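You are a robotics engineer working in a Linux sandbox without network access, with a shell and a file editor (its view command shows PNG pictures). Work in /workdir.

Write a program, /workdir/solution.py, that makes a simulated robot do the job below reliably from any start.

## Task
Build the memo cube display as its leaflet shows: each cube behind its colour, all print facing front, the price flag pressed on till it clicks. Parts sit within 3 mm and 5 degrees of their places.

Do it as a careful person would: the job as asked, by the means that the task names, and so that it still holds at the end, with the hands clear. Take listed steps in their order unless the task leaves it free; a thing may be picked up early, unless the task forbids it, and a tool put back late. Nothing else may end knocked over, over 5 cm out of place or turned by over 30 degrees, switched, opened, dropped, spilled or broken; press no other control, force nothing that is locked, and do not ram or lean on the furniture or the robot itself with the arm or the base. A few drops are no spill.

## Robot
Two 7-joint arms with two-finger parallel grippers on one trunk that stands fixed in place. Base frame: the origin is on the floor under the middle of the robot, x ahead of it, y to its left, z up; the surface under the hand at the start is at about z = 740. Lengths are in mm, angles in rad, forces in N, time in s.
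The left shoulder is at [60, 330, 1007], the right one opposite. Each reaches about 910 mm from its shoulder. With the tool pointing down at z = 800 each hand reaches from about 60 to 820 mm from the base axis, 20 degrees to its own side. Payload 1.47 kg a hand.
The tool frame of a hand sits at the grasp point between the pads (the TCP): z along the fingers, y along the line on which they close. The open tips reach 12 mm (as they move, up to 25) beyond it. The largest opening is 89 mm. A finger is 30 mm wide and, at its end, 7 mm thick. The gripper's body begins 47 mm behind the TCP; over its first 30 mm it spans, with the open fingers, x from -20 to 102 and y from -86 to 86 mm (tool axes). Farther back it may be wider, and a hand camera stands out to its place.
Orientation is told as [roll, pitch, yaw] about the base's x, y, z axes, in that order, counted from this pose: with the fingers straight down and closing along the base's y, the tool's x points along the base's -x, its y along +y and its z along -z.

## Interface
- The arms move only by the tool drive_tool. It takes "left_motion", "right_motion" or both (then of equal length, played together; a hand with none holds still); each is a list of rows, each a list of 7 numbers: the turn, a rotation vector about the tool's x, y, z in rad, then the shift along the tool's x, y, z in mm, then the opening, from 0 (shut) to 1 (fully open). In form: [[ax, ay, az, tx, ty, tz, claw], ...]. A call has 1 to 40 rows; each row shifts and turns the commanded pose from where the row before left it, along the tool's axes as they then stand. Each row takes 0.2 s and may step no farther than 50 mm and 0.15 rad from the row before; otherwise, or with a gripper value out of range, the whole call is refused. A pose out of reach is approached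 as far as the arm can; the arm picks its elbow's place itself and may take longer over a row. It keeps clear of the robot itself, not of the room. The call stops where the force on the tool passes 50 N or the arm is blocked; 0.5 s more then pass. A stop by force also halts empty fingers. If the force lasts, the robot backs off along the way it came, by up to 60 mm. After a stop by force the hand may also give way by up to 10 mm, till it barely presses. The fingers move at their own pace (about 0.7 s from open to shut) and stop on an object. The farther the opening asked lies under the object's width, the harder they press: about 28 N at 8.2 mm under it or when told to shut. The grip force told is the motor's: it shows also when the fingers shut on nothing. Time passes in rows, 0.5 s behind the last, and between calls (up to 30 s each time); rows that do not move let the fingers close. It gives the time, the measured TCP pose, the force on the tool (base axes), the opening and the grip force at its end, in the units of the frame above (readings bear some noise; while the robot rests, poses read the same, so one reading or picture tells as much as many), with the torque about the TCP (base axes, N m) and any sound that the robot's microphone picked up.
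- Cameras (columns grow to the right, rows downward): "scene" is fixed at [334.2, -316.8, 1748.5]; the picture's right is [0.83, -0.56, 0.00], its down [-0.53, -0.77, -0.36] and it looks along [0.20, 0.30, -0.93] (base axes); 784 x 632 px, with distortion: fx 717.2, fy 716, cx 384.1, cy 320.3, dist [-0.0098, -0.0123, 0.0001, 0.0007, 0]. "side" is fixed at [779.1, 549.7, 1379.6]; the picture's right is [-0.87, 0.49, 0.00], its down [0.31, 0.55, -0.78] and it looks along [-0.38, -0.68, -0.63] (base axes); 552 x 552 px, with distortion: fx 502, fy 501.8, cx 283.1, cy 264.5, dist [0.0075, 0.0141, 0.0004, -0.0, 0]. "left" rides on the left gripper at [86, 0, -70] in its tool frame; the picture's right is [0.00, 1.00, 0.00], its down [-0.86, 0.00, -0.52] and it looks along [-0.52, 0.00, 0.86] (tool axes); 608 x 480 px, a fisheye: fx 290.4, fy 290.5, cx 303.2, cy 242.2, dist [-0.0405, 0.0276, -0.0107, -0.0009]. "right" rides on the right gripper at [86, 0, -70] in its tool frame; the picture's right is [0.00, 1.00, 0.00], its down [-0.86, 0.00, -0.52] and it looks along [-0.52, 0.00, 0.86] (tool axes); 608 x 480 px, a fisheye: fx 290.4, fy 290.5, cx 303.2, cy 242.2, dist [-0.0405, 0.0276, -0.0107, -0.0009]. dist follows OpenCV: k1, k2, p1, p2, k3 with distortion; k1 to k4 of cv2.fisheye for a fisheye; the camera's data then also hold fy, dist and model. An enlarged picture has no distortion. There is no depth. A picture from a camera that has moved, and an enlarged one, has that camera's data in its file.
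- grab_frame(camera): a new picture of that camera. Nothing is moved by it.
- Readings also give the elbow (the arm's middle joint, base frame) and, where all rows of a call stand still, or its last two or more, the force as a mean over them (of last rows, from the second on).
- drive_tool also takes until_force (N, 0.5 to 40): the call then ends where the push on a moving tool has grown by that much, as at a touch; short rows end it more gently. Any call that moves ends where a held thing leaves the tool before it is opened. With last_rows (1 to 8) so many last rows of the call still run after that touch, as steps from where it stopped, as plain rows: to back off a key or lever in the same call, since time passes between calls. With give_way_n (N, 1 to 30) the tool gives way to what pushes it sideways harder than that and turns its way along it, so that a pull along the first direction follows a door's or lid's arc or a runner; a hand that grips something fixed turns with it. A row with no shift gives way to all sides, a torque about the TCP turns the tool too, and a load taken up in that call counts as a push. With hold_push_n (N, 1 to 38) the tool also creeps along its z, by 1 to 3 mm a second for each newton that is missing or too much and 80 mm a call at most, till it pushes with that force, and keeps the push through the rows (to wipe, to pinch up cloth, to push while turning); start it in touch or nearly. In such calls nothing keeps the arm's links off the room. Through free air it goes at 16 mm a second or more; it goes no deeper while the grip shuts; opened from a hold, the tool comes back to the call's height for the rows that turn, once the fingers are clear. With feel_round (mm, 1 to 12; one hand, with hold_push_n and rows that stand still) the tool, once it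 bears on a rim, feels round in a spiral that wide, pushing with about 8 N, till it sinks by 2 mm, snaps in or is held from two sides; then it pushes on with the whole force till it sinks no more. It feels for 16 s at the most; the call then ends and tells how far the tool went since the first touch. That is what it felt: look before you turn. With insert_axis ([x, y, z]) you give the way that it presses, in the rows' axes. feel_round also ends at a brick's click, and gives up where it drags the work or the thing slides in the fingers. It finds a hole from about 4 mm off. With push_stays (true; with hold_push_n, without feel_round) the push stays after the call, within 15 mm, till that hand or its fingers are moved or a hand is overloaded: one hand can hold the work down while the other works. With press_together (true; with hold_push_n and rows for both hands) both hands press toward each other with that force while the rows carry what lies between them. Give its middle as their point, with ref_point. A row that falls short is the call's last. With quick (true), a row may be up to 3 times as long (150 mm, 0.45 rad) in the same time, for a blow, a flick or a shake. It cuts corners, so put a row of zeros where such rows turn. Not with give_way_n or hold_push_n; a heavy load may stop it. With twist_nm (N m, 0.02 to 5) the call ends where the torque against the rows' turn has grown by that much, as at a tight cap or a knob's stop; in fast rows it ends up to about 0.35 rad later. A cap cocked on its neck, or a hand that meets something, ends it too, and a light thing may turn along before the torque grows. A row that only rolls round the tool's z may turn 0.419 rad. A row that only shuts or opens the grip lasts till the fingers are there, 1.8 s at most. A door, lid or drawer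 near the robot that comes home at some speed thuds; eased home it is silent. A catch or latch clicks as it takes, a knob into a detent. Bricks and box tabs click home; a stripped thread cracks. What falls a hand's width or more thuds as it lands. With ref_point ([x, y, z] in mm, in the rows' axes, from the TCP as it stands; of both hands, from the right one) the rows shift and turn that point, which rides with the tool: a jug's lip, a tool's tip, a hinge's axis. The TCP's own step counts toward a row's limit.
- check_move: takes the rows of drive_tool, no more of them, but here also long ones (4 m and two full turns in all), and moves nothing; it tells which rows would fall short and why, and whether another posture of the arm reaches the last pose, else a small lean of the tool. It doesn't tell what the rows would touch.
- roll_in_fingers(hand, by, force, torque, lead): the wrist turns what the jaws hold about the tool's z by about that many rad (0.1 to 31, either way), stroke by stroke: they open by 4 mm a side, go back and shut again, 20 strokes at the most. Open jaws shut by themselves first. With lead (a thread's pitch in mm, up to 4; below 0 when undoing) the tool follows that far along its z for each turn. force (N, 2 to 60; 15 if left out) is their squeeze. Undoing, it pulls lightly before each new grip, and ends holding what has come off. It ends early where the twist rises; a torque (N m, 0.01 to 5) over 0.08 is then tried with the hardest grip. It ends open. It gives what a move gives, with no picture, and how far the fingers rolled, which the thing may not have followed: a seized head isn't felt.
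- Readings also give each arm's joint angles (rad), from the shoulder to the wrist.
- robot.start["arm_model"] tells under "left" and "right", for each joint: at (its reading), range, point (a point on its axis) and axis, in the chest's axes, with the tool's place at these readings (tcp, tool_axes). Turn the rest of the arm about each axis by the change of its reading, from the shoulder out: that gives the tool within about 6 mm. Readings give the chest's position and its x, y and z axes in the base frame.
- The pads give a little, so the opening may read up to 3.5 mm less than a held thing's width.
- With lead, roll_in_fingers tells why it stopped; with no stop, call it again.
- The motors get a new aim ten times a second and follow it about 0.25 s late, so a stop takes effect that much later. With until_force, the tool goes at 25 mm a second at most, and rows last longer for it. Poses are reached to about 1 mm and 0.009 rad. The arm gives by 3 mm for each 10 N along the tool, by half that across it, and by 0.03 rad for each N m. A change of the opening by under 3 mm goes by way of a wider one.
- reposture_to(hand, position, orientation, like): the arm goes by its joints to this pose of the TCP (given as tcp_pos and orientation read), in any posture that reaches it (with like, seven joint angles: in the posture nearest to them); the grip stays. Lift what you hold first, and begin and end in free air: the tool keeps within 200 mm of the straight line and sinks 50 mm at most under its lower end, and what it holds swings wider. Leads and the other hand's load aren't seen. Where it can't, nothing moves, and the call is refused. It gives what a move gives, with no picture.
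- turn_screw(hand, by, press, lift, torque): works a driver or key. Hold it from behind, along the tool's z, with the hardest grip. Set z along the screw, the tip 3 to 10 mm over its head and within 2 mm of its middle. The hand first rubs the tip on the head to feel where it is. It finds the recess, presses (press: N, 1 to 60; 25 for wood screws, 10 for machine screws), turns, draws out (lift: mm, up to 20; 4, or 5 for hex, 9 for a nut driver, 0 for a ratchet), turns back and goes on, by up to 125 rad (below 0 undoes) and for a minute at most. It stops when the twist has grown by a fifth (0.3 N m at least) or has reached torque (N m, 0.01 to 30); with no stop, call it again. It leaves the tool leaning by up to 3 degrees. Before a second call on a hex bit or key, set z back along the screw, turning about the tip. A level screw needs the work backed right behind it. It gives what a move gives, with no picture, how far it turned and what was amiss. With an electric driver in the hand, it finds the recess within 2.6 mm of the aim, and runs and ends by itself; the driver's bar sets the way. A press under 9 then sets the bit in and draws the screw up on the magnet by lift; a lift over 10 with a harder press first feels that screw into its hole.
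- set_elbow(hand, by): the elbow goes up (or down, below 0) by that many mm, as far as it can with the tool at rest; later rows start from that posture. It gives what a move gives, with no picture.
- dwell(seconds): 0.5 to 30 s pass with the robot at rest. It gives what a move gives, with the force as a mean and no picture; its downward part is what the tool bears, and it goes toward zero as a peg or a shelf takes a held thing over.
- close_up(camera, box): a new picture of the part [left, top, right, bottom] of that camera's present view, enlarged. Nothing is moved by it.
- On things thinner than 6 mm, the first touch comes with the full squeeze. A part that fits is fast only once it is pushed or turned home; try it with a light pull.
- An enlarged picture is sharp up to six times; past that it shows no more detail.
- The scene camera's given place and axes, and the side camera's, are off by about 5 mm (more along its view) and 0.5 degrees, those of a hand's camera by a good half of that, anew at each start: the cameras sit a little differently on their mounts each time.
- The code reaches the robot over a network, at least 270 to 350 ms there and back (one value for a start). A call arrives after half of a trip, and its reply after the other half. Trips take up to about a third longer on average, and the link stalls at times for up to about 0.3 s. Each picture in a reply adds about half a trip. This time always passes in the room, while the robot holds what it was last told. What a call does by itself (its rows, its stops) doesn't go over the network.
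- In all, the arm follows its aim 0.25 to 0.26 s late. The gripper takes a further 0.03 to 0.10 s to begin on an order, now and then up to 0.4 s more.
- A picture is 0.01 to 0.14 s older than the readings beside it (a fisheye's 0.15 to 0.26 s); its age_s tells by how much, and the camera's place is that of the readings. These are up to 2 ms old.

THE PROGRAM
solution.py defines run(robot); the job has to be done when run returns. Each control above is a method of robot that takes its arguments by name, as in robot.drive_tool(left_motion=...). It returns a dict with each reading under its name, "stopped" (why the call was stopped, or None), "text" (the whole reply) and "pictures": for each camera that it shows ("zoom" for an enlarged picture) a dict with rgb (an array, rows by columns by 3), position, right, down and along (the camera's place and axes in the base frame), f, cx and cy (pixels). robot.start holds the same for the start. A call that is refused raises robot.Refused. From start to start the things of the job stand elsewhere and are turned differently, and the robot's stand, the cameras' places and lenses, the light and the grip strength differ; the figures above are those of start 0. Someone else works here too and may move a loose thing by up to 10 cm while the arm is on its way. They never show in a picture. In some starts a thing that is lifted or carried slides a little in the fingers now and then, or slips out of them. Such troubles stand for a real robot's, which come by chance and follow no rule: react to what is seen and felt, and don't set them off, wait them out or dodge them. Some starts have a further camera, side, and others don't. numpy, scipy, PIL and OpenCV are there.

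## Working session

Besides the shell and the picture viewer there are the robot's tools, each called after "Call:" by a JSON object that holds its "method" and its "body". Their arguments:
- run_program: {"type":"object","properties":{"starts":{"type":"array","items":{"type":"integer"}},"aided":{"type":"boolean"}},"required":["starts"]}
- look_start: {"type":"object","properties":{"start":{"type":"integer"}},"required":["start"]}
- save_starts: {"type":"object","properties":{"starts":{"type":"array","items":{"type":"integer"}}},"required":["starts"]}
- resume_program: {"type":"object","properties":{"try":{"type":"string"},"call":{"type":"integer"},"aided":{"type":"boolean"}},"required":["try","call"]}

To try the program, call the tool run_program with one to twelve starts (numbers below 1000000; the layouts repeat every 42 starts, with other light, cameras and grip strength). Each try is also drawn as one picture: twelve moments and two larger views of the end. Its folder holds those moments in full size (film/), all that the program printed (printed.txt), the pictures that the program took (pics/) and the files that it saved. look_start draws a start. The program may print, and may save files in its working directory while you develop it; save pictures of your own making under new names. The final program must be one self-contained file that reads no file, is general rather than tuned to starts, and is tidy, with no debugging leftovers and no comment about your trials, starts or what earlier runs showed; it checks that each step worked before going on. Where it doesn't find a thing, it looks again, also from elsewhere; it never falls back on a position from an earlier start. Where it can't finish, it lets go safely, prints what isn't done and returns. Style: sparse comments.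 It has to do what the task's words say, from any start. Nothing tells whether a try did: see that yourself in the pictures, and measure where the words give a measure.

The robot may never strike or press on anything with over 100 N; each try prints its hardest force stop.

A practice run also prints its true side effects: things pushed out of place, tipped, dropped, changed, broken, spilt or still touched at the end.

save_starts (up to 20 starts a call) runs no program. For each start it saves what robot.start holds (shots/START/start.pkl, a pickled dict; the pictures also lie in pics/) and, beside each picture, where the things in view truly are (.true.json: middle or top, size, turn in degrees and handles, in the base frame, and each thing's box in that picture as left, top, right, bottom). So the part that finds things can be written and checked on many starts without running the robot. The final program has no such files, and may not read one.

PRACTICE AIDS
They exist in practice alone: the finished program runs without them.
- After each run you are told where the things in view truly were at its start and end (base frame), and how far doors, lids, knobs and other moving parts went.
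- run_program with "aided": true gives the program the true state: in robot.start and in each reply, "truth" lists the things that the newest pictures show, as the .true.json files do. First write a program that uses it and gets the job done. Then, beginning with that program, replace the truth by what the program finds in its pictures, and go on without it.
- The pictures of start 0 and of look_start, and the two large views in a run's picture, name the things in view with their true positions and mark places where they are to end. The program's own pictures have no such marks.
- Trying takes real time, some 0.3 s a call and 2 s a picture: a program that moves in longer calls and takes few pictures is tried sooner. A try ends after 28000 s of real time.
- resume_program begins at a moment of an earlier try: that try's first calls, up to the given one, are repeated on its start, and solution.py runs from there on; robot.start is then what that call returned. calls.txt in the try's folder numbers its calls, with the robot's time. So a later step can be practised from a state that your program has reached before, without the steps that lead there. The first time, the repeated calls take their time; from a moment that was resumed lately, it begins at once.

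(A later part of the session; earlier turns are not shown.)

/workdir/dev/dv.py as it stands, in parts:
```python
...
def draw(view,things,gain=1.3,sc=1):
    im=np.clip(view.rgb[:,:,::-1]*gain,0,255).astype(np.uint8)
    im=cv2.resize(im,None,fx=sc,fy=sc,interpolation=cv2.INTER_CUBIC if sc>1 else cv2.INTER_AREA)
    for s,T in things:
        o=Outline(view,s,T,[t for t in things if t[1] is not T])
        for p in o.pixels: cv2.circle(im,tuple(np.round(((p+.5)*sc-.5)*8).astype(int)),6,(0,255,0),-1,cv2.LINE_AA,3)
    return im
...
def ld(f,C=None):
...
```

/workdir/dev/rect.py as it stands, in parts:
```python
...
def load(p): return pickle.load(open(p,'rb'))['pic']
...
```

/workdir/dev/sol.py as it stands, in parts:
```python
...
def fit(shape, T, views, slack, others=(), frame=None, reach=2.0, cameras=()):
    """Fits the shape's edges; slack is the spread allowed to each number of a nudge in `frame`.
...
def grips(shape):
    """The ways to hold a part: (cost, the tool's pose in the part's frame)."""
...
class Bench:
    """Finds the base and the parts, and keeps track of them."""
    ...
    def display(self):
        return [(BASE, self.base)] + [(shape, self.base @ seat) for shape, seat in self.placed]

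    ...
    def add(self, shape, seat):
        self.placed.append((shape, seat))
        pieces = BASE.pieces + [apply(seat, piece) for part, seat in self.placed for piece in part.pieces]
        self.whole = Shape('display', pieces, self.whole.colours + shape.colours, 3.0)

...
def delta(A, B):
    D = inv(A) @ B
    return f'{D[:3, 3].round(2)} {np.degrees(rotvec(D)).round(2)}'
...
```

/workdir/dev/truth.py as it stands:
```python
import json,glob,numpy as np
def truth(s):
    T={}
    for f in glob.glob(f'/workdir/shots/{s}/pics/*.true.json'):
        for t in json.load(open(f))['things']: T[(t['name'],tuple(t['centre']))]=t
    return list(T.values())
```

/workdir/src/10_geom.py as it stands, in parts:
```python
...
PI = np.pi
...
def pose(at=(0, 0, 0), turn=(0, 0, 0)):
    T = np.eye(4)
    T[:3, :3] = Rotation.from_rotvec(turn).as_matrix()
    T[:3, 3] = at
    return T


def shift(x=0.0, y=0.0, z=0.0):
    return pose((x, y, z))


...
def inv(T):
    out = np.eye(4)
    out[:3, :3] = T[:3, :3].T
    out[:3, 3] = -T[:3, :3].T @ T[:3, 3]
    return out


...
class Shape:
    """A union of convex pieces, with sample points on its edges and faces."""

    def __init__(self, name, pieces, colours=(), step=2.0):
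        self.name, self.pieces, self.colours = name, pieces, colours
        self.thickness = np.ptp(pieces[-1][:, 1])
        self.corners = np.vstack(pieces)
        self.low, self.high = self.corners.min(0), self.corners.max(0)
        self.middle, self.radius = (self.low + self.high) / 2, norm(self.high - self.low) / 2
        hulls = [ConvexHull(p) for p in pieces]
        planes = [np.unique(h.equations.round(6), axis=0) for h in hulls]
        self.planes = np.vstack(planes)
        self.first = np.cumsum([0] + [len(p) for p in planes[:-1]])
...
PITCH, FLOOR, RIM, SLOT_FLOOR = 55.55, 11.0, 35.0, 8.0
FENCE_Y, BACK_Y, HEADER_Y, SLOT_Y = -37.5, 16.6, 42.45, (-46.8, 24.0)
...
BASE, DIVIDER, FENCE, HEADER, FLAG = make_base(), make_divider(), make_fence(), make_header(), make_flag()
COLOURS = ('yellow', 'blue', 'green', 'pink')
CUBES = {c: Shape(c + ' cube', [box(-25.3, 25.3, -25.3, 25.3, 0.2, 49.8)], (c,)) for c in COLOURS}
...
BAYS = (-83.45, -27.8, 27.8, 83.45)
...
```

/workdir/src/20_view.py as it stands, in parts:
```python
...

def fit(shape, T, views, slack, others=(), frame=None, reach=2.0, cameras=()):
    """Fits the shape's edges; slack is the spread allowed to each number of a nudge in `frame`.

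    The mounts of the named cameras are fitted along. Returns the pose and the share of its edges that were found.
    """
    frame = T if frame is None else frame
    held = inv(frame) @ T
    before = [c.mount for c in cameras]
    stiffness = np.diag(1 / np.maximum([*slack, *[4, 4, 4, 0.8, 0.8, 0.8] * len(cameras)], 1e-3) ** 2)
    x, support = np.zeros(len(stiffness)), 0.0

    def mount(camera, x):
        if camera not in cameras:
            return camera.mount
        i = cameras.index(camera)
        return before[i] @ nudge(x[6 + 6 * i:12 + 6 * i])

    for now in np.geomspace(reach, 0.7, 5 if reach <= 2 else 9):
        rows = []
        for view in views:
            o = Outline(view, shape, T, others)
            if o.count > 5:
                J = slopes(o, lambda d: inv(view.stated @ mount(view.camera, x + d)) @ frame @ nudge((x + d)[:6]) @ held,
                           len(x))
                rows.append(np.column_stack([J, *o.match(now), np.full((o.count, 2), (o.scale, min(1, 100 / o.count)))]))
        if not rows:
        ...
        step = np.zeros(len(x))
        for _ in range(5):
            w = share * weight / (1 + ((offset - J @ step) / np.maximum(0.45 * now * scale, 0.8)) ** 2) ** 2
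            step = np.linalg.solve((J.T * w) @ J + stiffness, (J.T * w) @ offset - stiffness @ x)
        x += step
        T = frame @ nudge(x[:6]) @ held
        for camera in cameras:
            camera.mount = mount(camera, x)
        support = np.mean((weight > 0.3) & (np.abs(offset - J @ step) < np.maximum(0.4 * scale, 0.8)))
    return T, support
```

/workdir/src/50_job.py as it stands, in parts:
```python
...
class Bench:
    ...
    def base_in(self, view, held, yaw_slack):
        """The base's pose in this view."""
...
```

```bash
cd /workdir && sed -n 1,330p src/50_job.py
```

```text
# ---------------------------------------------------------------- ways to hold and to fit the parts

PARTS = (*CUBES.values(), HEADER, FLAG, FENCE, DIVIDER)
STANDING = (10, 10, 1, 0.5, 0.5, 10)
LEANING = (10, 10, 1, 4, 0.5, 10)
SWEEP = list(grid((420, 660), (-400, -170, 60, 290), [TABLE]).reshape(-1, 3))
# Where the watching hand's camera may stand: the slope of its sight, its distance and the tool's lean.
POSTS = ((0.45, 620, 0.5), (0.45, 620, 0.15), (0.55, 480, 0.45), (0.55, 480, 0.0), (0.65, 400, 0.35), (0.65, 400, 0.0))

# A part goes in through gates, its leading end first. Each gate: how far the part keeps off the wall at that end,
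# the heights of both ends over the seat before and after, the force that ends it, and two ways to try beside.
ALONG, ACROSS, LEAD, TRAIL = np.array([(1, 0, 0), (0, 1, 1), (0, 1, 0.1), (0, 0, 1)])
GATES = {DIVIDER: [(1.5, (29, 29), (22, 22), 3, ACROSS, ALONG), (0, (22, 22), (5, 5), 5, ALONG, ACROSS),
                   (-0.3, (5, 5), (-3, -3), 4, -ALONG, TRAIL)],
         FENCE: [(0, (26, 36), (21, 31), 2, LEAD, ALONG), (0, (19, 26), (17, 18), 5, TRAIL, ALONG)],
         HEADER: [(2, (29, 35), (23, 29), 3, ACROSS, ALONG), (0, (23, 29), (21, 21), 3, TRAIL, ALONG),
                  (0, (21, 21), (-4, -4), 8, ACROSS, ALONG)],
         FLAG: [(0, (12, 12), (6, 6), 3, ACROSS, ALONG), (0, (6, 6), (-12, -12), 25, ACROSS, ALONG)],
         **{cube: [(0, (32, 32), (26, 26), 4, ALONG, TRAIL), (0, (26, 26), (20, 20), 4, ACROSS, TRAIL),
                   (0, (20, 20), (-5, -5), 8, ALONG, ACROSS)] for cube in CUBES.values()}}
PECKS = [(0, 0), (0.8, 0), (-0.8, 0), (0, 0.8), (0, -0.8), (1.6, 0), (-1.6, 0), (0.8, 1), (-0.8, -1), (-0.8, 1), (0.8, -1)]


def is_cube(shape):
    return shape in CUBES.values()


def rest_of(shape):
    return shift(z=TABLE + 6 * (shape in HOLDERS))


def holder(shape, T):
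    return [(HOLDERS[shape], level(T))] if shape in HOLDERS else []


def grips(shape):
    """The ways to hold a part: (cost, the tool's pose in the part's frame)."""
    def hold(x, z, yaw, lean=0.0):
        return tool_at((x, 0, z), yaw, lean) @ shift(z=-fingertip(shape.thickness))

    if is_cube(shape):
        return [(20 * abs(lean) + (z - 28) / 4, hold(0, z + 12 * abs(lean), yaw, lean))
                for yaw in (0, PI / 2, PI, -PI / 2) for lean in (0, -0.15, 0.15, -0.3, 0.3) for z in (28, 34, 39)]
    if shape is FENCE:
        ends = [(3 + 10 * lean + abs(x - 99) / 4, hold(x * np.cos(yaw), 13, yaw, -lean))
                for yaw in (0, PI) for x in (99, 104) for lean in (0.2, 0.3, 0.35, 0.4, 0.5)]
        return ends + [(0, hold(x, 14, yaw)) for x in BAYS[1:3] for yaw in (0, PI)]
    depth = {DIVIDER: 14, HEADER: 84, FLAG: 20}[shape]
    return [(20 * abs(lean), hold(0, depth + 16 * abs(lean), yaw, lean))
            for yaw in (0, PI) for lean in (0, -0.15, 0.15, -0.3, 0.3, -0.45, 0.45)]


def measure(shape, T, views, others, span=6.0):
    """The pose of a part that stands near T, and the share of its edges that were found."""
    T = pose((*T[:2, 3], 0), (0, 0, yaw_of(T))) @ rest_of(shape)
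    T = search(shape, T, views, (span, span, 0, 0, 0, min(100 * span / shape.radius, 15)), others + holder(shape, T))
    if shape in HOLDERS:
        T = search(shape, T, views, (shape.radius / 4, 2, 0, 5, 0, 0), others + holder(shape, T))
    return fit(shape, T, views, LEANING if shape in HOLDERS else STANDING, others + holder(shape, T))


# ---------------------------------------------------------------- what is where

class Bench:
    """Finds the base and the parts, and keeps track of them."""

    def __init__(self, rig):
        self.rig, self.left, self.right = rig, rig.arms['left'], rig.arms['right']
        self.base, self.whole, self.placed, self.loose = None, BASE, [], []
        self.last_seen, self.mistaken, self.space, self.order = {}, [], None, None

    def other(self, arm):
        return self.left if arm is self.right else self.right

    def nearest(self, point):
        return self.left if point[1] > 30 else self.right

    def use(self, arm):
        self.other(arm).park()
        return arm

    def overview(self):
        self.use(self.right).park()
        return self.rig.look('scene')

    def display(self):
        return [(BASE, self.base)] + [(shape, self.base @ seat) for shape, seat in self.placed]

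    def known(self, but=None):
        return [thing for thing in self.display() + self.loose if thing[1] is not but]

    def forget(self, T):
        self.loose = [thing for thing in self.loose if thing[1] is not T]

    def add(self, shape, seat):
        self.placed.append((shape, seat))
        pieces = BASE.pieces + [apply(seat, piece) for part, seat in self.placed for piece in part.pieces]
        self.whole = Shape('display', pieces, self.whole.colours + shape.colours, 3.0)

    def calibrate(self, arm):
        """Fits the arm's camera to the base as seen from several sides; gives the base in this arm's readings."""
        camera, middle = self.rig.cameras[arm.side], apply(self.base, BASE.middle)
        bearing = np.arctan2(*(middle - arm.shoulder)[1::-1])
        views, T = [], self.base
        for yaw, slope, aside in ((0.7, 0.95, 0), (1.7, 1.4, -90), (1.7, 1.4, 90), (2.9, 1.15, 0), (4.1, 1.05, 0)):
            tool = arm.watching(middle, bearing + arm.sign * yaw, slope, 290) @ shift(y=aside)
            arm.travel(arm.within_reach(at_least(shift(x=min(0, middle[0] + 70 - tool[0, 3])) @ tool, HIGH - 15)), HIGH - 15)
            views.append(self.rig.zoom(arm.side, apply(T, BASE.corners), 25))
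            if len(views) == 1:
                tries = [search(BASE, T @ turn(z=yaw), views, (25, 25, 0, 0, 0, 5)) for yaw in (0, PI)]
                T = max((fit(BASE, U, views, (9, 9, 5, 1, 1, 5), reach=4) for U in tries), key=lambda found: found[1])[0]
        for reach in (6, 1.5):
            T, support = fit(BASE, T, views, (20, 20, 5, 1, 1, 10), reach=reach, cameras=[camera])
        for view in views: dump(view, 'cal' + arm.side, BASE, T)
        dbg('cal', arm.side, T[:3, 3].round(1), np.degrees(rotvec(T)).round(2), round(support, 2), camera.mount[:3, 3].round(1))
        if support < 0.65:
            camera.mount = np.eye(4)
            raise Trouble('the base was not found')
        return T

    def prepare(self):
        """Finds the base and brings all cameras and both arms to agree on it."""
        self.spot_base()
        for arm in (self.right, self.left):
            T = self.calibrate(self.use(arm))
            if arm is self.right:
                self.base = level(raised(T, TABLE - T[2, 3]))
            arm.rebias(self.base[:3, 3] - T[:3, 3])
        scene = self.overview()
        close = [self.rig.zoom('scene', apply(self.base, BASE.corners), 40)]
        seen = search(BASE, self.base, close, (28, 28, 0, 0, 0, 2))
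        scene.camera.mount = inv(close[0].stated) @ self.base @ inv(seen) @ close[0].pose
        for reach in (4, 1.5):
            fit(BASE, self.base, close, [0] * 6, reach=reach, cameras=[scene.camera])
        dump(scene, 'scene')
        self.survey(scene, PARTS)

    def spot_base(self):
        """Looks for the base, with all that is in it, from above."""
        near = None if self.base is None else self.base[:3, 3]
        for _, T in locate(self.overview(), self.whole, shift(z=TABLE), near=near, radius=150.0)[:3]:
            view = [self.rig.zoom('scene', apply(T, BASE.corners), 30)]
            tries = [search(self.whole, T @ turn(z=yaw), view, (20, 20, 0, 0, 0, 8)) for yaw in (0, PI)]
            T, support = max((fit(self.whole, U, view, STANDING, reach=3) for U in tries), key=lambda found: found[1])
            dbg('spot base', round(support, 2), err(self.rig, BASE, T))
            if support > 0.45:
                self.base = T
                return
        raise Trouble('the base was not found')

    def base_in(self, view, held, yaw_slack):
        """The base's pose in this view."""
        slack, best = (5, 5, 0.5, 0.3, 0.3, yaw_slack), (self.base, 0.0)
        for span in ((4, 4, 0, 0, 0, 2), (24, 24, 0, 0, 0, 10)):
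            T = search(self.whole, self.base, [view], span, held)
            best = max(best, fit(self.whole, T, [view], slack, held), key=lambda found: found[1])
            if best[1] > 0.7:
                break
        T, support = fit(BASE, best[0], [view], (0.3, 0.3, 0.1, 0.05, 0.05, 0.3), self.display()[1:] + held, reach=1.0)
        dbg('base', view.camera.name, round(best[1], 2), round(support, 2), delta(self.base, T))
        dump(view, 'base', BASE, T)
        if best[1] < 0.45:
            raise Trouble('the base is not where it was')
        return T

    def missing(self, shape):
        return (3 if shape is DIVIDER else 1) - sum(other is shape for other, _ in self.placed + self.loose)

    def taken(self, shape, T):
        """Whether a known thing already fills that place."""
        points = apply(T, shape.skin)
        return any(np.mean(other.depths(apply(inv(U), points)).min(1) < 5) > 0.3 for other, U in self.known())

    def survey(self, view, shapes, near=None, radius=140.0):
        """Notes the parts that this view shows and that a closer picture bears out."""
        for shape in filter(self.missing, shapes):
            found = locate(view, shape, rest_of(shape), self.known(), near, radius)
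            if near is None:
                found = [f for f in found if not any(other is shape and norm(f[1][:2, 3] - at) < 40 for other, at in self.mistaken)]
            for score, T in found[:self.missing(shape) + 3]:
                if score > 0.35 and self.missing(shape) and not self.taken(shape, T):
                    close = self.rig.zoom(view.camera.name, apply(T, shape.corners), 20)
                    T, support = measure(shape, T, [close], self.known(), 10.0)
                    dbg('survey', view.camera.name, shape.name, round(score, 2), round(support, 2), err(self.rig, shape, T), quiet=True)
                    dump(close, 'survey', shape, T)
                    if support > 0.45 and score + support > 1.2 and not self.taken(shape, T):
                        self.loose.append((shape, T))

    def seek(self, shape):
        """Looks for a part from above and, failing that, goes over the table with the hands' cameras."""
        def found():
            return next((T for other, T in self.loose if other is shape), None)

        if not self.loose:
            self.survey(self.overview(), PARTS)
        hints = [apply(level(T), (0, 0, 0)) for other, T in self.loose if other is HEADER and shape is FENCE]
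        hints += self.last_seen.get(shape, [])[-2:]
        for spot in hints + sorted(SWEEP, key=lambda spot: norm(spot - np.mean(hints or SWEEP, axis=0))):
            if found() is None:
                arm = self.use(self.nearest(spot))
                arm.opening = 0.0
                with contextlib.suppress(Trouble):
                    arm.travel(arm.within_reach(tool_at((spot[0] - 70, spot[1] + 90 * (shape is FENCE), HIGH + 40))))
                view = self.rig.look(arm.side)
                dump(view, 'sweep')
                self.survey(view, [shape], spot, 200.0)
        if found() is None:
            raise Trouble(f'the {shape.name} was not found')
        return found()

    def inspect(self, shape, guess):
        """Looks at a loose part from two sides; gives its pose, facing the right way."""
        arm = self.use(self.nearest(guess[:3, 3]))
        self.forget(guess)
        self.last_seen.setdefault(shape, []).append(guess[:3, 3])
        tool = min((at_least(level(guess) @ hold, HIGH + 60 * (shape is HEADER)) for cost, hold in grips(shape) if cost == 0),
                   key=arm.strain)
        views, wides, arm.opening = [], [], 0.0
        for side in (-1, 1):
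            eye = apply(tool @ shift(y=150 * side), arm.camera[:3, 3])
            hidden = np.any([other.hides(apply(inv(U) @ guess, shape.skin), apply(inv(U), eye)) for other, U in self.known()], 0)
            arm.travel(arm.within_reach(tool @ shift(y=side * (150 if hidden.mean() < 0.4 else 20))))
            wides.append(self.rig.look(arm.side))
            views.append(self.rig.zoom(arm.side, apply(guess, shape.corners)))
        T, _ = measure(shape, guess, views, self.known())
        others = self.known() + holder(shape, T)
        T, support = fit(shape, facing(shape, T, views, others), views, LEANING, others)
        dbg('inspect', shape.name, round(support, 2), err(self.rig, shape, T))
        for view in views: dump(view, 'inspect', shape, T)
        if support < 0.45:
            self.mistaken.append((shape, guess[:2, 3]))
            raise Trouble(f'the {shape.name} is not where it was')
        if shape is FENCE:
            self.order = patch_colours(T, views, others) or self.order
        self.loose.append((shape, T))
        for other, U in self.loose[:-1]:
            if norm(U[:2, 3] - T[:2, 3]) < 130:
                V, support = measure(other, U, wides, self.known(U))
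                dbg('  neighbour', other.name, round(support, 2), err(self.rig, other, V))
                self.forget(U)
                self.loose += [(other, V)] * bool(support > 0.4)
        self.survey(wides[-1], [shape], T[:3, 3], 100.0)
        self.space = FreeSpace([*wides, self.rig.look('scene')], self.known())
        return T

    def check(self, arm, shape, T):
        """Sees that the part still stands at T; gives its pose afresh."""
        view, others = [self.rig.zoom(arm.side, apply(T, shape.corners))], self.known() + holder(shape, T)
        U, support = fit(shape, search(shape, T, view, (3, 3, 0, 0, 0, 2), others), view, (2, 2, 0.3, 0.5, 0.3, 2), others)
        dbg('check', round(support, 2), delta(T, U))
        dump(view[0], 'check', shape, U)
        if support < 0.45:
            raise Trouble(f'the {shape.name} has moved')
        return U

    def post(self, arm, tool, T):
        """Brings the other hand to where its camera sees the face of a plate that the arm holds at T."""
        watcher, options = self.other(arm), []
        limb = apply(tool, [(0, 0, 0), (86, 0, -70), (0, 0, -120), (0, 0, -247)])
        limb = np.vstack([limb, (limb[3] + arm.shoulder) / 2 + 150 * UP])
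        for yaw, (slope, distance, lean) in itertools.product(np.arange(0, 2 * PI, PI / 12), POSTS):
            eye = T[:3, 3] - distance * apply(turn(z=yaw) @ turn(y=slope), (1, 0, 0))
            station = tool_at((0, 0, 0), yaw, lean)
            station = at_least(shift(*eye - apply(station, watcher.camera[:3, 3])) @ station, HIGH - 15)
            own = apply(station, [(0, 0, 0), (0, 0, -120), (0, 0, -247)])
            gap = norm(own[:, None] - limb).min()
            if (gap > 190 and watcher.spare_reach(station) > 20 and norm(watcher.wrist(station)) > 290
                    and own[:, 0].min() > 190 and own[:, 0].max() < 660 and watcher.sign * (own[2] - limb[3])[1] > 60):
                askew = np.cos(yaw - yaw_of(T)) ** 2
                options.append((6 * askew + max(0, 280 - gap) / 50 + distance / 400 + watcher.strain(station), station))
        watcher.opening = OPEN
        for cost, station in sorted(options, key=lambda option: option[0])[:3]:
            dbg('post', round(cost, 1), station[:3, 3].round(), round(heading(station), 2), len(options))
            with contextlib.suppress(Trouble):
                watcher.travel(station)
                return watcher
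        dbg('NO POST')

    def views_of_base(self, arm, watcher, shape, T):
        """Measures the base afresh; gives pictures of it and of the part at T that agree on its place."""
        points = np.vstack([apply(self.base, BASE.corners), apply(T, shape.corners)])
        views = [self.rig.zoom(arm.side, points)]
        self.base = self.base_in(views[0], [(shape, T)], 3)
        if watcher:
            view = self.rig.zoom(watcher.side, points, 18)
            with contextlib.suppress(Trouble):
                view.stated = self.base @ inv(self.base_in(view, [(shape, T)], 1)) @ view.stated
                views.append(view)
        return views


# ---------------------------------------------------------------- the job

class Job(Bench):
    def crowding(self, tool, width, things, unknown=True):
        """A penalty for how near the hand comes to the other things."""
        hand = hand_shape(round(width))
        points = apply(tool, np.vstack([hand.skin, hand.points[::2]]))
        points = points[points[:, 2] < 900]
        away = points[:, 2] - TABLE + 5
        if unknown and len(points):
            away = np.minimum(away, self.space.room(points) + 2)
        for shape, T in things:
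            local = apply(inv(T), points)
            near = ((local > shape.low - 9) & (local < shape.high + 9)).all(1)
            if near.any():
                away[near] = np.minimum(away[near], shape.depths(local[near]).min(1) + 1)
        return (np.clip(9 - away, 0, 9) ** 3).sum() / 400

    def choose(self, shape, T, goal=None):
        """The best way to take the part from T (and to the goal): its cost, the arm and the grip."""
        options = [(np.inf, None, None)]
        for arm, (cost, hold) in itertools.product((self.left, self.right), grips(shape)):
            tools = [U @ hold for U in (T, goal) if U is not None]
            if (goal is None or abs(hold[1, 1]) > 0.9) and min(arm.spare_reach(raised(U, 50)) for U in tools) > 3:
                cost += sum(map(arm.strain, tools)) + (arm is not self.nearest(T[:3, 3]))
                cost += self.crowding(tools[0], shape.thickness + 10, self.known(T))
                if goal is not None:
                    cost += self.crowding(raised(tools[1], 20 * (shape is FENCE)), shape.thickness + 8, self.display()[1:], False)
                options.append((cost, arm, hold))
        options.sort(key=lambda option: option[0])
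        dbg('options', [(round(c, 1), a.side[0], h[:3, 3].round().tolist(), round(heading(h), 1)) for c, a, h in options[:3] if a])
        return options[0]

    def pick(self, arm, shape, T, hold):
        """Grips the part and lifts it; gives its pose in the hand."""
        self.forget(T)
        arm.opening = shape.thickness + 10
```

```bash
cd /workdir && sed -n 331,800p src/50_job.py; cat dev/dbg.py dev/t3.py dev/build.sh dev/lg
```

```text
        arm.travel(arm.within_reach(raised(T @ hold, 85)))
        T = self.check(arm, shape, T)
        T = T if shape in HOLDERS else level(T)
        tool, up = T @ hold, T[:3, 2]
        arm.settle(shift(*up * (shape.high[2] - hold[2, 3] + 36)) @ tool, [(0, 0, 20)])
        if not arm.line(shift(*up * (up @ (tool - arm.pose)[:3, 3])) @ arm.aim, 3.0, until_force=4):
            raise Trouble(f'the hand met something on its way to the {shape.name}')
        self.check(arm, shape, T)
        arm.grip(max(0.0, shape.thickness - 12))
        dbg('grip', arm.width, arm.reading('grasp_force'), arm.reading('ft_force'), delta(tool, arm.pose))
        if abs(arm.width - shape.thickness + 0.3) > 1.5 + shape.thickness / 20:
            arm.grip(shape.thickness + 10)
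            raise Trouble(f'the {shape.name} is not in the fingers')
        held = inv(hold)
        held[[0, 2], 3] = (inv(arm.pose) @ T)[[0, 2], 3]
        arm.load, self.origin = shape, T
        arm.line(shift(*up * 25) @ arm.aim, 5.0)
        return held

    def in_hand(self, arm, shape, held, views):
        """How the part lies in the hand now; the views are those of the other hand."""
        T = arm.pose @ held
        own = self.rig.zoom(arm.side, apply(T, shape.corners), 8)
        frame, views = T @ shift(*apply(inv(held), (0, 0, 15))), [own, *views]
        slack = (0.01, 2, 0.01, 1, 0.01, 1.5)
        T = search(shape, T, [own], (0, 3, 0, 0, 0, 2), frame=frame)
        if len(views) > 1 or is_cube(shape):
            T = search(shape, T, views[-1:], (12, 0, 12, 0, 14, 0), self.display(), frame)
            slack = (4, 2, 4, 1, 4, 1.5)
        T, support = fit(shape, T, views, slack, self.display(), frame)
        dbg('in hand', round(support, 2), delta(arm.pose @ held, T), err(self.rig, shape, T))
        for view in views: dump(view, 'held', shape, T)
        return inv(arm.pose) @ T

    def insert(self, arm, shape, held, goal):
        """Takes the part through its gates, lifting it and trying beside where it meets a rim."""
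        side, half = -1 if shape is DIVIDER else np.sign(held[0, 0]), shape.high[0]
        ends = np.array([(side * half, 0, 0), (-side * half, 0, 0)])

        def tool(inward, lead_y, trail_y, lead_z, trail_z):
            slant = np.array([0, trail_z - lead_z, lead_y - trail_y]) * side / (2 * half)
            return goal @ pose((-side * inward, (lead_y + trail_y) / 2, (lead_z + trail_z) / 2), slant) @ inv(held)

        first = tool(GATES[shape][0][0], 0, 0, *np.add(GATES[shape][0][1], 2))
        arm.settle(first, apply(held, ends[:1]))
        fix, offset = arm.aim @ inv(first), np.zeros(3)
        for inward, before, after, force, one, two in GATES[shape]:
            for a, b in PECKS:
                aside = offset + a * one + b * two
                start, end = (fix @ tool(aside[0] + inward, *aside[1:], *heights) for heights in (before, after))
                arm.follow([at_least(arm.aim, start[2, 3]), start, start])
                count = int(np.subtract(before, after).max() / (2 if before[0] > 15 > after[0] else 1))
                stopped = arm.drive([between(start, end, (i + 1) / count) for i in range(count)], until_force=force)
                heights = apply(inv(goal) @ arm.pose @ held, ends)[:, 2]
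                dbg('  peck', (a, b), (apply(inv(goal) @ arm.pose @ held, ends) - ends).round(1).tolist(), bool(stopped), arm.reading('ft_force') @ goal[:3, :3], arm.reading('ft_torque') @ goal[:3, :3], sound(self.rig))
                if after[0] < 0 and not stopped:
                    raise Trouble(f'the {shape.name} met no seat')
                if not stopped or (heights < np.maximum(after, 0) + 2.2).all():
                    offset = aside
                    break
            else:
                raise Trouble(f'the {shape.name} did not go in')

    def release(self, arm):
        shape, arm.load = arm.load, None
        arm.grip(shape.thickness + 8)
        arm.line(raised(arm.aim, 70), 20.0)

    def set_down(self, arm, held, T):
        """Lowers what the arm holds to T, till it touches, and lets go."""
        arm.travel(raised(T @ inv(held), 25))
        arm.line(raised(arm.aim, -32), 2.0, until_force=4)
        self.release(arm)

    def press(self, arm, point, yaw):
        """Presses on a spot with the shut fingers; tells how far above it they stopped."""
        tool = min((tool_at(point, yaw + d) @ shift(z=-fingertip(0)) for d in (0, PI)), key=arm.strain)
        arm.opening = 0.0
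        arm.travel(raised(tool, 32), tool[2, 3] + 60)
        arm.line(raised(tool, -3), 2.0, until_force=8)
        over = arm.pose[2, 3] - tool[2, 3]
        dbg('press', round(over, 1), arm.reading('ft_force'))
        arm.line(raised(arm.aim, 60))
        return over

    def carry_in(self, arm, shape, held, seat, watcher):
        """Brings the held part over its seat, measures both and fits it in."""
        above = shift(z=GATES[shape][0][1][0] + (40 if shape is FENCE else 24))
        for _ in range(3):
            try:
                arm.travel(arm.within_reach(self.base @ seat @ above @ inv(held)), self.base[2, 3] + (seat @ above @ inv(held))[2, 3] if apart(arm.pose @ held, self.base @ seat)[0] < 90 else HIGH)
                try:
                    views = self.views_of_base(arm, watcher, shape, arm.pose @ held)
                except Trouble:
                    self.spot_base()
                    watcher = watcher and self.post(arm, self.base @ seat @ inv(held), self.base @ seat @ above)
                    raise
                held = self.in_hand(arm, shape, held, views[1:])
                goal = self.base @ seat
                if shape is FLAG:
                    board, others = self.display()[-1][1], self.display()[:-1] + [(FLAG, arm.pose @ held)]
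                    U = search(HEADER, board, views, (2, 0, 0, 4, 0, 0), others)
                    U, support = fit(HEADER, U, views, (1, 0.5, 0.5, 4, 0.3, 0.5), others)
                    dbg('board', round(support, 2), delta(board, U))
                    for view in views: dump(view, 'board', HEADER, U)
                    goal = U @ inv(board) @ goal
                self.insert(arm, shape, held, goal)
                return watcher
            except Trouble as trouble:
                if not arm.load:
                    raise
                print(trouble)
                dbg('TROUBLE', trouble)
        self.set_down(arm, held, self.origin)
        raise Trouble(f'the {shape.name} was put back')

    def relay(self, shape, T, goal):
        """Moves a cube to a free spot from which it can be taken to its bay."""
        _, arm, hold = self.choose(shape, T)
        if arm is None:
            raise Trouble(f'no hand can take the {shape.name}')
        spots = grid(range(330, 640, 15), range(-330, 330, 15), [TABLE]).reshape(-1, 3)
        room = np.minimum(FreeSpace([self.overview()], []).room(spots), 90)
        tools = [shift(*spot - T[:3, 3]) @ T @ hold for spot in spots]
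        reach = np.array([min(a.spare_reach(raised(tool, 60)) for a in (self.left, self.right)) for tool in tools])
        spot = spots[np.argmax(room + np.minimum(reach, 30) - norm(spots - goal[:3, 3]) / 50)]
        dbg('relay', spot)
        place = shift(*spot - T[:3, 3]) @ level(T)
        self.set_down(arm, self.pick(self.use(arm), shape, T, hold), place)
        self.loose.append((shape, place))

    def mount(self, shape, seat):
        dbg('====', shape.name, round(self.rig.readings['time_s']))
        T = self.inspect(shape, self.seek(shape))
        cost, arm, hold = self.choose(shape, T, self.base @ seat)
        if is_cube(shape) and cost > 30:
            self.relay(shape, T, self.base @ seat)
            T = self.inspect(shape, self.seek(shape))
            cost, arm, hold = self.choose(shape, T, self.base @ seat)
        if arm is None:
            raise Trouble(f'no hand can take the {shape.name}')
        self.use(arm)
        watcher = None if is_cube(shape) else self.post(arm, self.base @ seat @ hold, raised(self.base @ seat, 50))
        watcher = self.carry_in(arm, shape, self.pick(arm, shape, T, hold), seat, watcher)
        self.release(arm)
        if shape is FENCE:
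            self.press(arm, apply(self.base @ seat, (BAYS[1], 0, 24)), yaw_of(self.base))
        views = self.views_of_base(arm, watcher, shape, self.base @ seat)
        T = search(shape, self.base @ seat, views, (0, 0, 8, 4, 4, 0), self.display())
        T, support = fit(shape, T, views, (1, 1, 3, 3, 3, 1), self.display())
        dbg('placed', round(support, 2), delta(self.base @ seat, T), err(self.rig, shape, T))
        for view in views: dump(view, 'after', shape, T)
        self.add(shape, seat)

    def recover(self):
        self.loose = []
        for arm in (self.left, self.right):
            arm.line(at_least(arm.aim, HIGH - 40), 20.0)

    def step(self, shape, seat):
        for _ in range(4):
            try:
                return self.mount(shape, seat)
            except Trouble as trouble:
                print(trouble)
                dbg('TROUBLE', trouble)
                self.recover()
                if 'not found' in str(trouble): break
        raise Trouble(f'the {shape.name} is not in place')

    def build(self):
        self.prepare()
        for x in (-PITCH, 0, PITCH):
            self.step(DIVIDER, pose((x, np.mean(SLOT_Y), SLOT_FLOOR), (0, 0, -PI / 2)))
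        self.step(FENCE, shift(0, FENCE_Y, FLOOR))
        for colour, x in zip(self.order, BAYS):
            self.step(CUBES[colour], shift(x, (FENCE_Y + 1.5 + BACK_Y) / 2, FLOOR))
        self.step(HEADER, shift(0, HEADER_Y, SLOT_FLOOR))
        self.step(FLAG, shift(TAB_X, HEADER_Y, SLOT_FLOOR + HEADER_TOP))
        self.overview()


def run(robot):
    job = Job(Rig(robot))
    try:
        job.build()
    except Trouble as trouble:
        print('not finished:', trouble)


# ---- development only
import pickle, time
_n = [0]
_log = []
def dbg(*a, quiet=False):
    line = ' '.join(str(x) for x in a).replace('np.float64', '').replace('np.float32', '')
    if not _log: np.set_printoptions(precision=2, suppress=True, linewidth=200)
    _log.append(line)
    if LIVE:
        with open('log.txt', 'a') as f: f.write(f'[{_calls[0]}] ' + line + '\n')
    elif not quiet: print(line)
LIVE = False
_calls = [0]
def dump(view, name, shape=None, T=None):
    if not LIVE: return
    _n[0] += 1
    pickle.dump({'rgb': view.rgb, 'camera': view.camera.name, 'stated': view.stated, 'focal': view.focal, 'centre': view.centre, 'model': view.model,
                 'dist': view.dist, 'mount': view.camera.mount, 'wood': view.camera.wood, 'shape': shape and shape.name, 'T': T,
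                 'blockers': [(s.name, round(2 * abs(s.pieces[0][:, 1]).min()), U, g) for s, U, g in view.blockers]}, open(f'v{_calls[0]:03d}_{_n[0]:03d}_{name}.pkl', 'wb'))
def delta(A, B):
    D = inv(A) @ B
    return f'{D[:3, 3].round(2)} {np.degrees(rotvec(D)).round(2)}'
_NAMES = {'base': 'display base', 'divider': 'divider', 'fence': 'front fence', 'header': 'header board', 'flag': 'price flag'}
def err(rig, shape, T):
    ts = [t for t in rig.readings.get('truth') or () if t['name'] == _NAMES.get(shape.name, 'memo cube')]
    c = apply(T, shape.middle)
    if not ts: return f'at {c.round().tolist()} {np.degrees(yaw_of(T)):.0f}'
    t = min(ts, key=lambda t: norm(np.array(t['centre']) - c))
    a = np.degrees(wrap(yaw_of(T) - np.radians(t['yaw'] - (90 if shape is DIVIDER else 0))))
    return f"err {(c - t['centre']).round(1).tolist()} {a:.0f} tilt {t['tilt']}"
_call = Rig.call
_spent = {}
def _counted(self, name, **k):
    _calls[0] += 1
    t = time.time()
    try:
        return _call(self, name, **k)
    finally:
        n, s = _spent.get(name, (0, 0)); _spent[name] = n + 1, s + time.time() - t
Rig.call = _counted
_run = run
def run(robot):
    global LIVE
    LIVE = True
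    try:
        _run(robot)
    finally:
        print('calls', _calls[0], 'cpu', round(time.process_time()), {k: (n, round(t)) for k, (n, t) in _spent.items()})
def tail(rig):
    return ' | '.join(l[:200] for l in rig.readings['text'].split('\n') if not l.startswith(('left', 'right', 'chest', 'time_s', 'truth')))
def sound(rig):
    return ' | '.join(l[:200] for l in rig.readings['text'].split('\n') if 'sound' in l or 'click' in l or 'thud' in l)
from dv import *
b=Bench.__new__(Bench); b.placed=[]; b.whole=BASE
t=time.time()
for x in (-PITCH,0,PITCH): b.add(DIVIDER,pose((x, np.mean(SLOT_Y), SLOT_FLOOR), (0, 0, -PI / 2)))
b.add(FENCE, shift(0, FENCE_Y, FLOOR))
for c,x in zip(COLOURS,BAYS): b.add(CUBES[c], shift(x, (FENCE_Y + 1.5 + BACK_Y) / 2, FLOOR))
print(time.time()-t,len(b.whole.points),len(b.whole.planes))
f='../runs/014_start9/v384_098_base.pkl'; f=glob.glob('../runs/014_start9/v384*base.pkl')[0]; v=ld(f); b.base=pickle.load(open(f,'rb'))['T']@shift(2,1)
t=time.time(); b.base_in(v,[],3); print(time.time()-t)
#!/bin/bash
# build.sh [extra]: joins the parts for practice; build.sh final: without the practice lines
cd /workdir; cat src/[0-9]*.py dev/dbg.py > dev/sol.py
if [ "$1" == final ]; then cat src/[0-9]*.py | grep -vE '^\s*(for view in views: )?(dbg|dump)\(' > solution.py; else cat dev/sol.py $@ > solution.py; fi
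python3 -m py_compile solution.py; rm -rf __pycache__
#!/bin/bash
grep -vE "settle|  at |survey|near |neighbour|elbow" /workdir/runs/$1/log.txt | cut -c1-${2:-210}
```

```bash
cd /workdir && cat dev/dv.py dev/show.py; ls runs; ls runs/014_start9 | tail -20; tail -20 runs/014_start9/log.txt | cut -c1-200; cd dev && python3 t3.py
```

```text
import pickle,sys,json,glob,time
from sol import *
from truth import truth
np.set_printoptions(precision=2,suppress=True,linewidth=170)
def cams(s):
    d=pickle.load(open(f'/workdir/shots/{s}/start.pkl','rb'))
    return {k:Camera(k,p) for k,p in d['pictures'].items()}
def tp(s,name):
    return [pose((*t['centre'][:2], t['foot_top_z'][0]), (0, 0, np.radians(t['yaw']))) for t in truth(s) if t['name']==name]
def lv(f,cam): return View(pickle.load(open(f,'rb'))['pic'],cam)
def draw(view,things,gain=1.3,sc=1):
    im=np.clip(view.rgb[:,:,::-1]*gain,0,255).astype(np.uint8)
    im=cv2.resize(im,None,fx=sc,fy=sc,interpolation=cv2.INTER_CUBIC if sc>1 else cv2.INTER_AREA)
    for s,T in things:
        o=Outline(view,s,T,[t for t in things if t[1] is not T])
        for p in o.pixels: cv2.circle(im,tuple(np.round(((p+.5)*sc-.5)*8).astype(int)),6,(0,255,0),-1,cv2.LINE_AA,3)
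    return im
def tile(ims,cols,out='out/a.png'):
    H=max(i.shape[0] for i in ims);W=max(i.shape[1] for i in ims)
    ims=[np.pad(i,((0,H-i.shape[0]),(0,W-i.shape[1]),(0,0))) for i in ims]
    while len(ims)%cols: ims.append(np.zeros_like(ims[0]))
    cv2.imwrite(out,np.vstack([np.hstack(ims[i:i+cols]) for i in range(0,len(ims),cols)]))
def ld(f,C=None):
    d=pickle.load(open(f,'rb')); v=View.__new__(View)
    v.__dict__.update({k:d[k] for k in('rgb','stated','focal','centre','model','dist')})
    if C is None:
        v.camera=Camera.__new__(Camera); v.camera.__dict__.update(name=d['camera'],mount=d['mount'],wood=d['wood'])
    else: v.camera=C[d['camera']]
    v.height,v.width=v.rgb.shape[:2]; v._smooth={}
    v.blockers=[((fingers_shape if n=='fingers' else hand_shape)(w),T,g) for n,w,T,g in d['blockers']]
    return v
from dv import *
SH={s.name:s for s in (BASE,DIVIDER,FENCE,HEADER,FLAG,*CUBES.values())}
def one(f,size=480):
    v=ld(f); d=pickle.load(open(f,'rb')); sc=size/max(v.width,v.height)
    gain=110/np.exp(v.camera.wood.mean())
    im=draw(v,[(SH[d['shape']],d['T'])] if d['shape'] else [],gain,sc)
    cv2.putText(im,f.split('/')[-1][:-4],(4,14),0,0.5,(0,0,255),1); return im
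if __name__=='__main__':
    fs=sys.argv[2:]; size=int(sys.argv[1]); tile([one(f,size) for f in fs],min(len(fs),max(2,1950//size)))
002_start1
009_start0
009_start13
009_start19
009_start29
009_start38
009_start7
011_start0
012_start0
013_start0
013_start3
013_start5
013_start9
014_start5
014_start9
v299_080_after.pkl
v305_081_inspect.pkl
v305_082_inspect.pkl
v308_083_check.pkl
v313_084_check.pkl
v317_085_base.pkl
v318_086_held.pkl
v331_087_after.pkl
v338_088_inspect.pkl
v338_089_inspect.pkl
v341_090_check.pkl
v346_091_check.pkl
v350_092_base.pkl
v351_093_held.pkl
v364_094_after.pkl
v371_095_inspect.pkl
v371_096_inspect.pkl
v376_097_check.pkl
v380_098_check.pkl
v384_099_base.pkl
[364] placed err [1.3, -0.8, 0.4] 0 tilt 0
[364] ==== header 690
[365]   at l [ 300.  520. 1080.] -2.69 [-2.05  1.4   2.44  2.15 -0.85  2.13 -1.55]
[366]   at r [ 665. -164. 1005.] 0.32 [-0.1   0.62  0.59  1.16 -0.34  1.46  0.47]
[369]   at r [ 655. -464. 1005.] -0.13 [-0.62  0.54  0.56  1.28 -0.28  1.4  -0.04]
[371] facing header [0.47 0.02]
[371] inspect header 0.81 err [1.3, -0.0, 0.1] 0 tilt 2
[372] options [((0.0), 'r', [0.0, 0.0, 109.0], (-0.0)), ((3.0), 'r', [4.0, 0.0, 111.0], (-0.0)), ((3.0), 'r', [-4.0, 0.0, 111.0], (-0.0))]
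[372] post 1.6 [ 313.   77. 1021.] -0.26 24
[373]   elbow -270 [-3.05  0.73  2.62  2.25 -0.33  1.55 -2.25]
[374]   at l [ 313.   77. 1021.] -2.36 [-1.7   0.76  2.74  2.58 -0.71  1.06 -2.01]
[375]   at r [ 660. -309.  940.] 0.12 [-0.39  0.53  0.56  1.49 -0.34  1.22  0.27]
[376] check 0.89 [ 0.24 -0.49 -0.  ] [-0.04 -0.    0.06]
[377]   settle [0.69 2.94 0.69] [ 1.2 -3.1  4.1]
[378]   settle [-0.32  0.19 -0.11] [-1.6  2.  -2.9]
[380] check 1.0 [-0.12 -0.21 -0.03] [ 0.01 -0.   -0.09]
[381] grip 2.9 24.7 [ 0.8 -0.1 -1.1] [-0.3   0.31  0.1 ] [-0.08  0.18 -0.16]
[383]   at r [604.  -1. 904.] -0.92 [ 0.01  0.77  0.8   1.33 -0.55  1.26 -0.71]
[384] base right 0.49 [-0.43  0.54 -0.28] [ 0.02 -0.   -0.28]
[384] TROUBLE the base is not where it was
0.825049638748169 2552 254
base right 0.41 0.41 [-2.08 -0.97 -0.52] [-0.01 -0.04  0.  ]Traceback (most recent call last):
  File "/workdir/dev/t3.py", line 9, in <module>
    t=time.time(); b.base_in(v,[],3); print(time.time()-t)
                   ~~~~~~~~~^^^^^^^^
  File "/workdir/dev/sol.py", line 1011, in base_in
    raise Trouble('the base is not where it was')
sol.Trouble: the base is not where it was
```

```bash
cd /workdir/dev && cat > t3.py <<'E'
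from dv import *
b=Bench.__new__(Bench); b.placed=[]; b.whole=BASE
for x in (-PITCH,0,PITCH): b.add(DIVIDER,pose((x, np.mean(SLOT_Y), SLOT_FLOOR), (0, 0, -PI / 2)))
b.add(FENCE, shift(0, FENCE_Y, FLOOR))
for c,x in zip(COLOURS,BAYS): b.add(CUBES[c], shift(x, (FENCE_Y + 1.5 + BACK_Y) / 2, FLOOR))
f=glob.glob('../runs/014_start9/v384*base.pkl')[0]; v=ld(f); b.base=pickle.load(open(f,'rb'))['T']
tool=[T for s,T,g in v.blockers if s.name=='fingers'][0]
H=tool@inv(grips(HEADER)[0][1])
held=[(HEADER,H)]
T,s=fit(b.whole,b.base,[v],(5,5,.5,.3,.3,3),held); print(s,delta(b.base,T))
print(fit(BASE,b.base,[v],(5,5,.5,.3,.3,3),held+b.display()[1:])[1])
im=draw(v,[(b.whole,T),(HEADER,H)],1.3,2); cv2.imwrite('../out/a.png',im)
E
python3 t3.py
```

```text
0.45616883116883117 [-0.15  0.1  -0.56] [-0.01 -0.05  0.01]
0.5104602510460251
```

View /workdir/out/a.png

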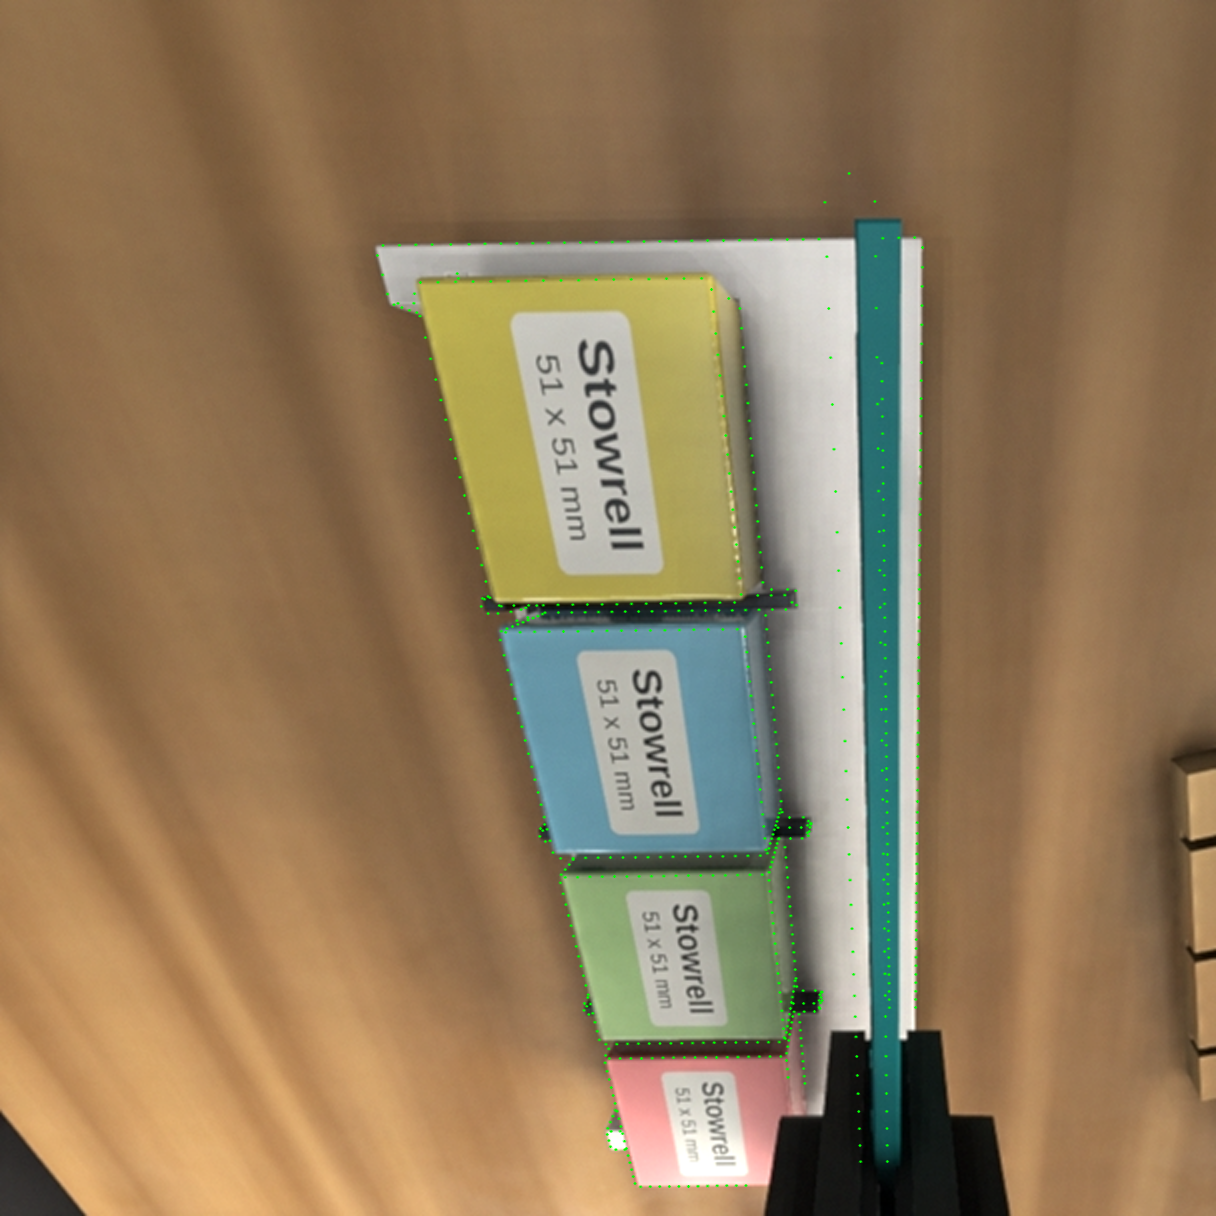

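```bash
cd /workdir && python3 - <<'E'
import re
p='src/20_view.py'; s=open(p).read()
s=s.replace("def fit(shape, T, views, slack, others=(), frame=None, reach=2.0, cameras=()):","def fit(shape, T, views, slack, others=(), frame=None, reach=2.0, cameras=()):")
s=s.replace("for now in np.geomspace(reach, 0.7, 5 if reach <= 2 else 9):","for now in np.geomspace(reach, 1.75 * shape.play, 5 if reach <= 2 else 9):")
s=s.replace("np.maximum(0.4 * scale, 0.8)))","np.maximum(shape.play * scale, 0.8)))")
open(p,'w').write(s)
p='src/10_geom.py'; s=open(p).read()
s=s.replace('''    """A union of convex pieces, with sample points on its edges and faces."""

    def __init__(self, name, pieces, colours=(), step=2.0):
        self.name, self.pieces, self.colours = name, pieces, colours''','''    """A union of convex pieces, with sample points on its edges and faces; the real edges may be off by `play`."""

    def __init__(self, name, pieces, colours=(), step=2.0, play=0.4):
        self.name, self.pieces, self.colours, self.play = name, pieces, colours, play''')
open(p,'w').write(s)
p='src/50_job.py'; s=open(p).read()
s=s.replace("self.whole.colours + shape.colours, 3.0)","self.whole.colours + shape.colours, 3.0, 0.8)")
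open(p,'w').write(s)
E
dev/build.sh; cd dev; cat > t3.py <<'E'
from dv import *
b=Bench.__new__(Bench); b.placed=[]; b.whole=BASE
for x in (-PITCH,0,PITCH): b.add(DIVIDER,pose((x, np.mean(SLOT_Y), SLOT_FLOOR), (0, 0, -PI / 2)))
b.add(FENCE, shift(0, FENCE_Y, FLOOR))
for c,x in zip(COLOURS,BAYS): b.add(CUBES[c], shift(x, (FENCE_Y + 1.5 + BACK_Y) / 2, FLOOR))
f=glob.glob('../runs/014_start9/v384*base.pkl')[0]; v=ld(f); B=pickle.load(open(f,'rb'))['T']
tool=[T for s,T,g in v.blockers if s.name=='fingers'][0]
held=[(HEADER,tool@inv(grips(HEADER)[0][1]))]
for d in [(0,0,0),(3,2,0.02),(15,-10,0.05),(55,0,0),(0,40,0),(40,40,0.2),(-30,-50,0),(0,0,0.4)]:
    b.base=B@pose((*d[:2],0),(0,0,d[2]))
    try: T=b.base_in(v,held,3); print('  ',d,delta(B,T))
    except Trouble: print('  ',d,'rejected')
E
python3 t3.py
```

```text
base right 0.78 0.51 [-0.14  0.04 -1.01] [-0.03 -0.19  0.01]
   (0, 0, 0) [-0.14  0.04 -1.01] [-0.03 -0.19  0.01]
base right 0.78 0.51 [-3.18 -1.9  -1.02] [-0.03 -0.19 -1.13]
   (3, 2, 0.02) [-0.14  0.04 -1.02] [-0.03 -0.19  0.01]
base right 0.42 0.2 [-15.31  18.79  -0.12] [-0.02 -0.01 -2.8 ]
   (15, -10, 0.05) rejected
base right 0.58 0.33 [-0.76  0.13 -0.32] [-0.03 -0.04  0.08]
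   (55, 0, 0) [54.24  0.13 -0.32] [-0.03 -0.04  0.08]
base right 0.33 0.09 [ 0.04 -8.58 -0.18] [-0.03 -0.04 -0.34]
   (0, 40, 0) rejected
base right 0.21 0.15 [ 10.63 -24.32  -0.03] [ 0.   -0.01 -2.26]
   (40, 40, 0.2) rejected
base right 0.27 0.23 [-17.19  21.25  -0.03] [0.   0.01 0.22]
   (-30, -50, 0) rejected
base right 0.21 0.13 [-3.75 -6.75  0.02] [-0.01 -0.01 -6.09]
   (0, 0, 0.4) rejected
```

```bash
cd /workdir && sed -i 's/            if best\[1\] > 0.7:/            if best[1] > 0.72:/; s/        if best\[1\] < 0.45:/        if best[1] < 0.6:/' src/50_job.py && dev/build.sh
```

```text
(no output)
```

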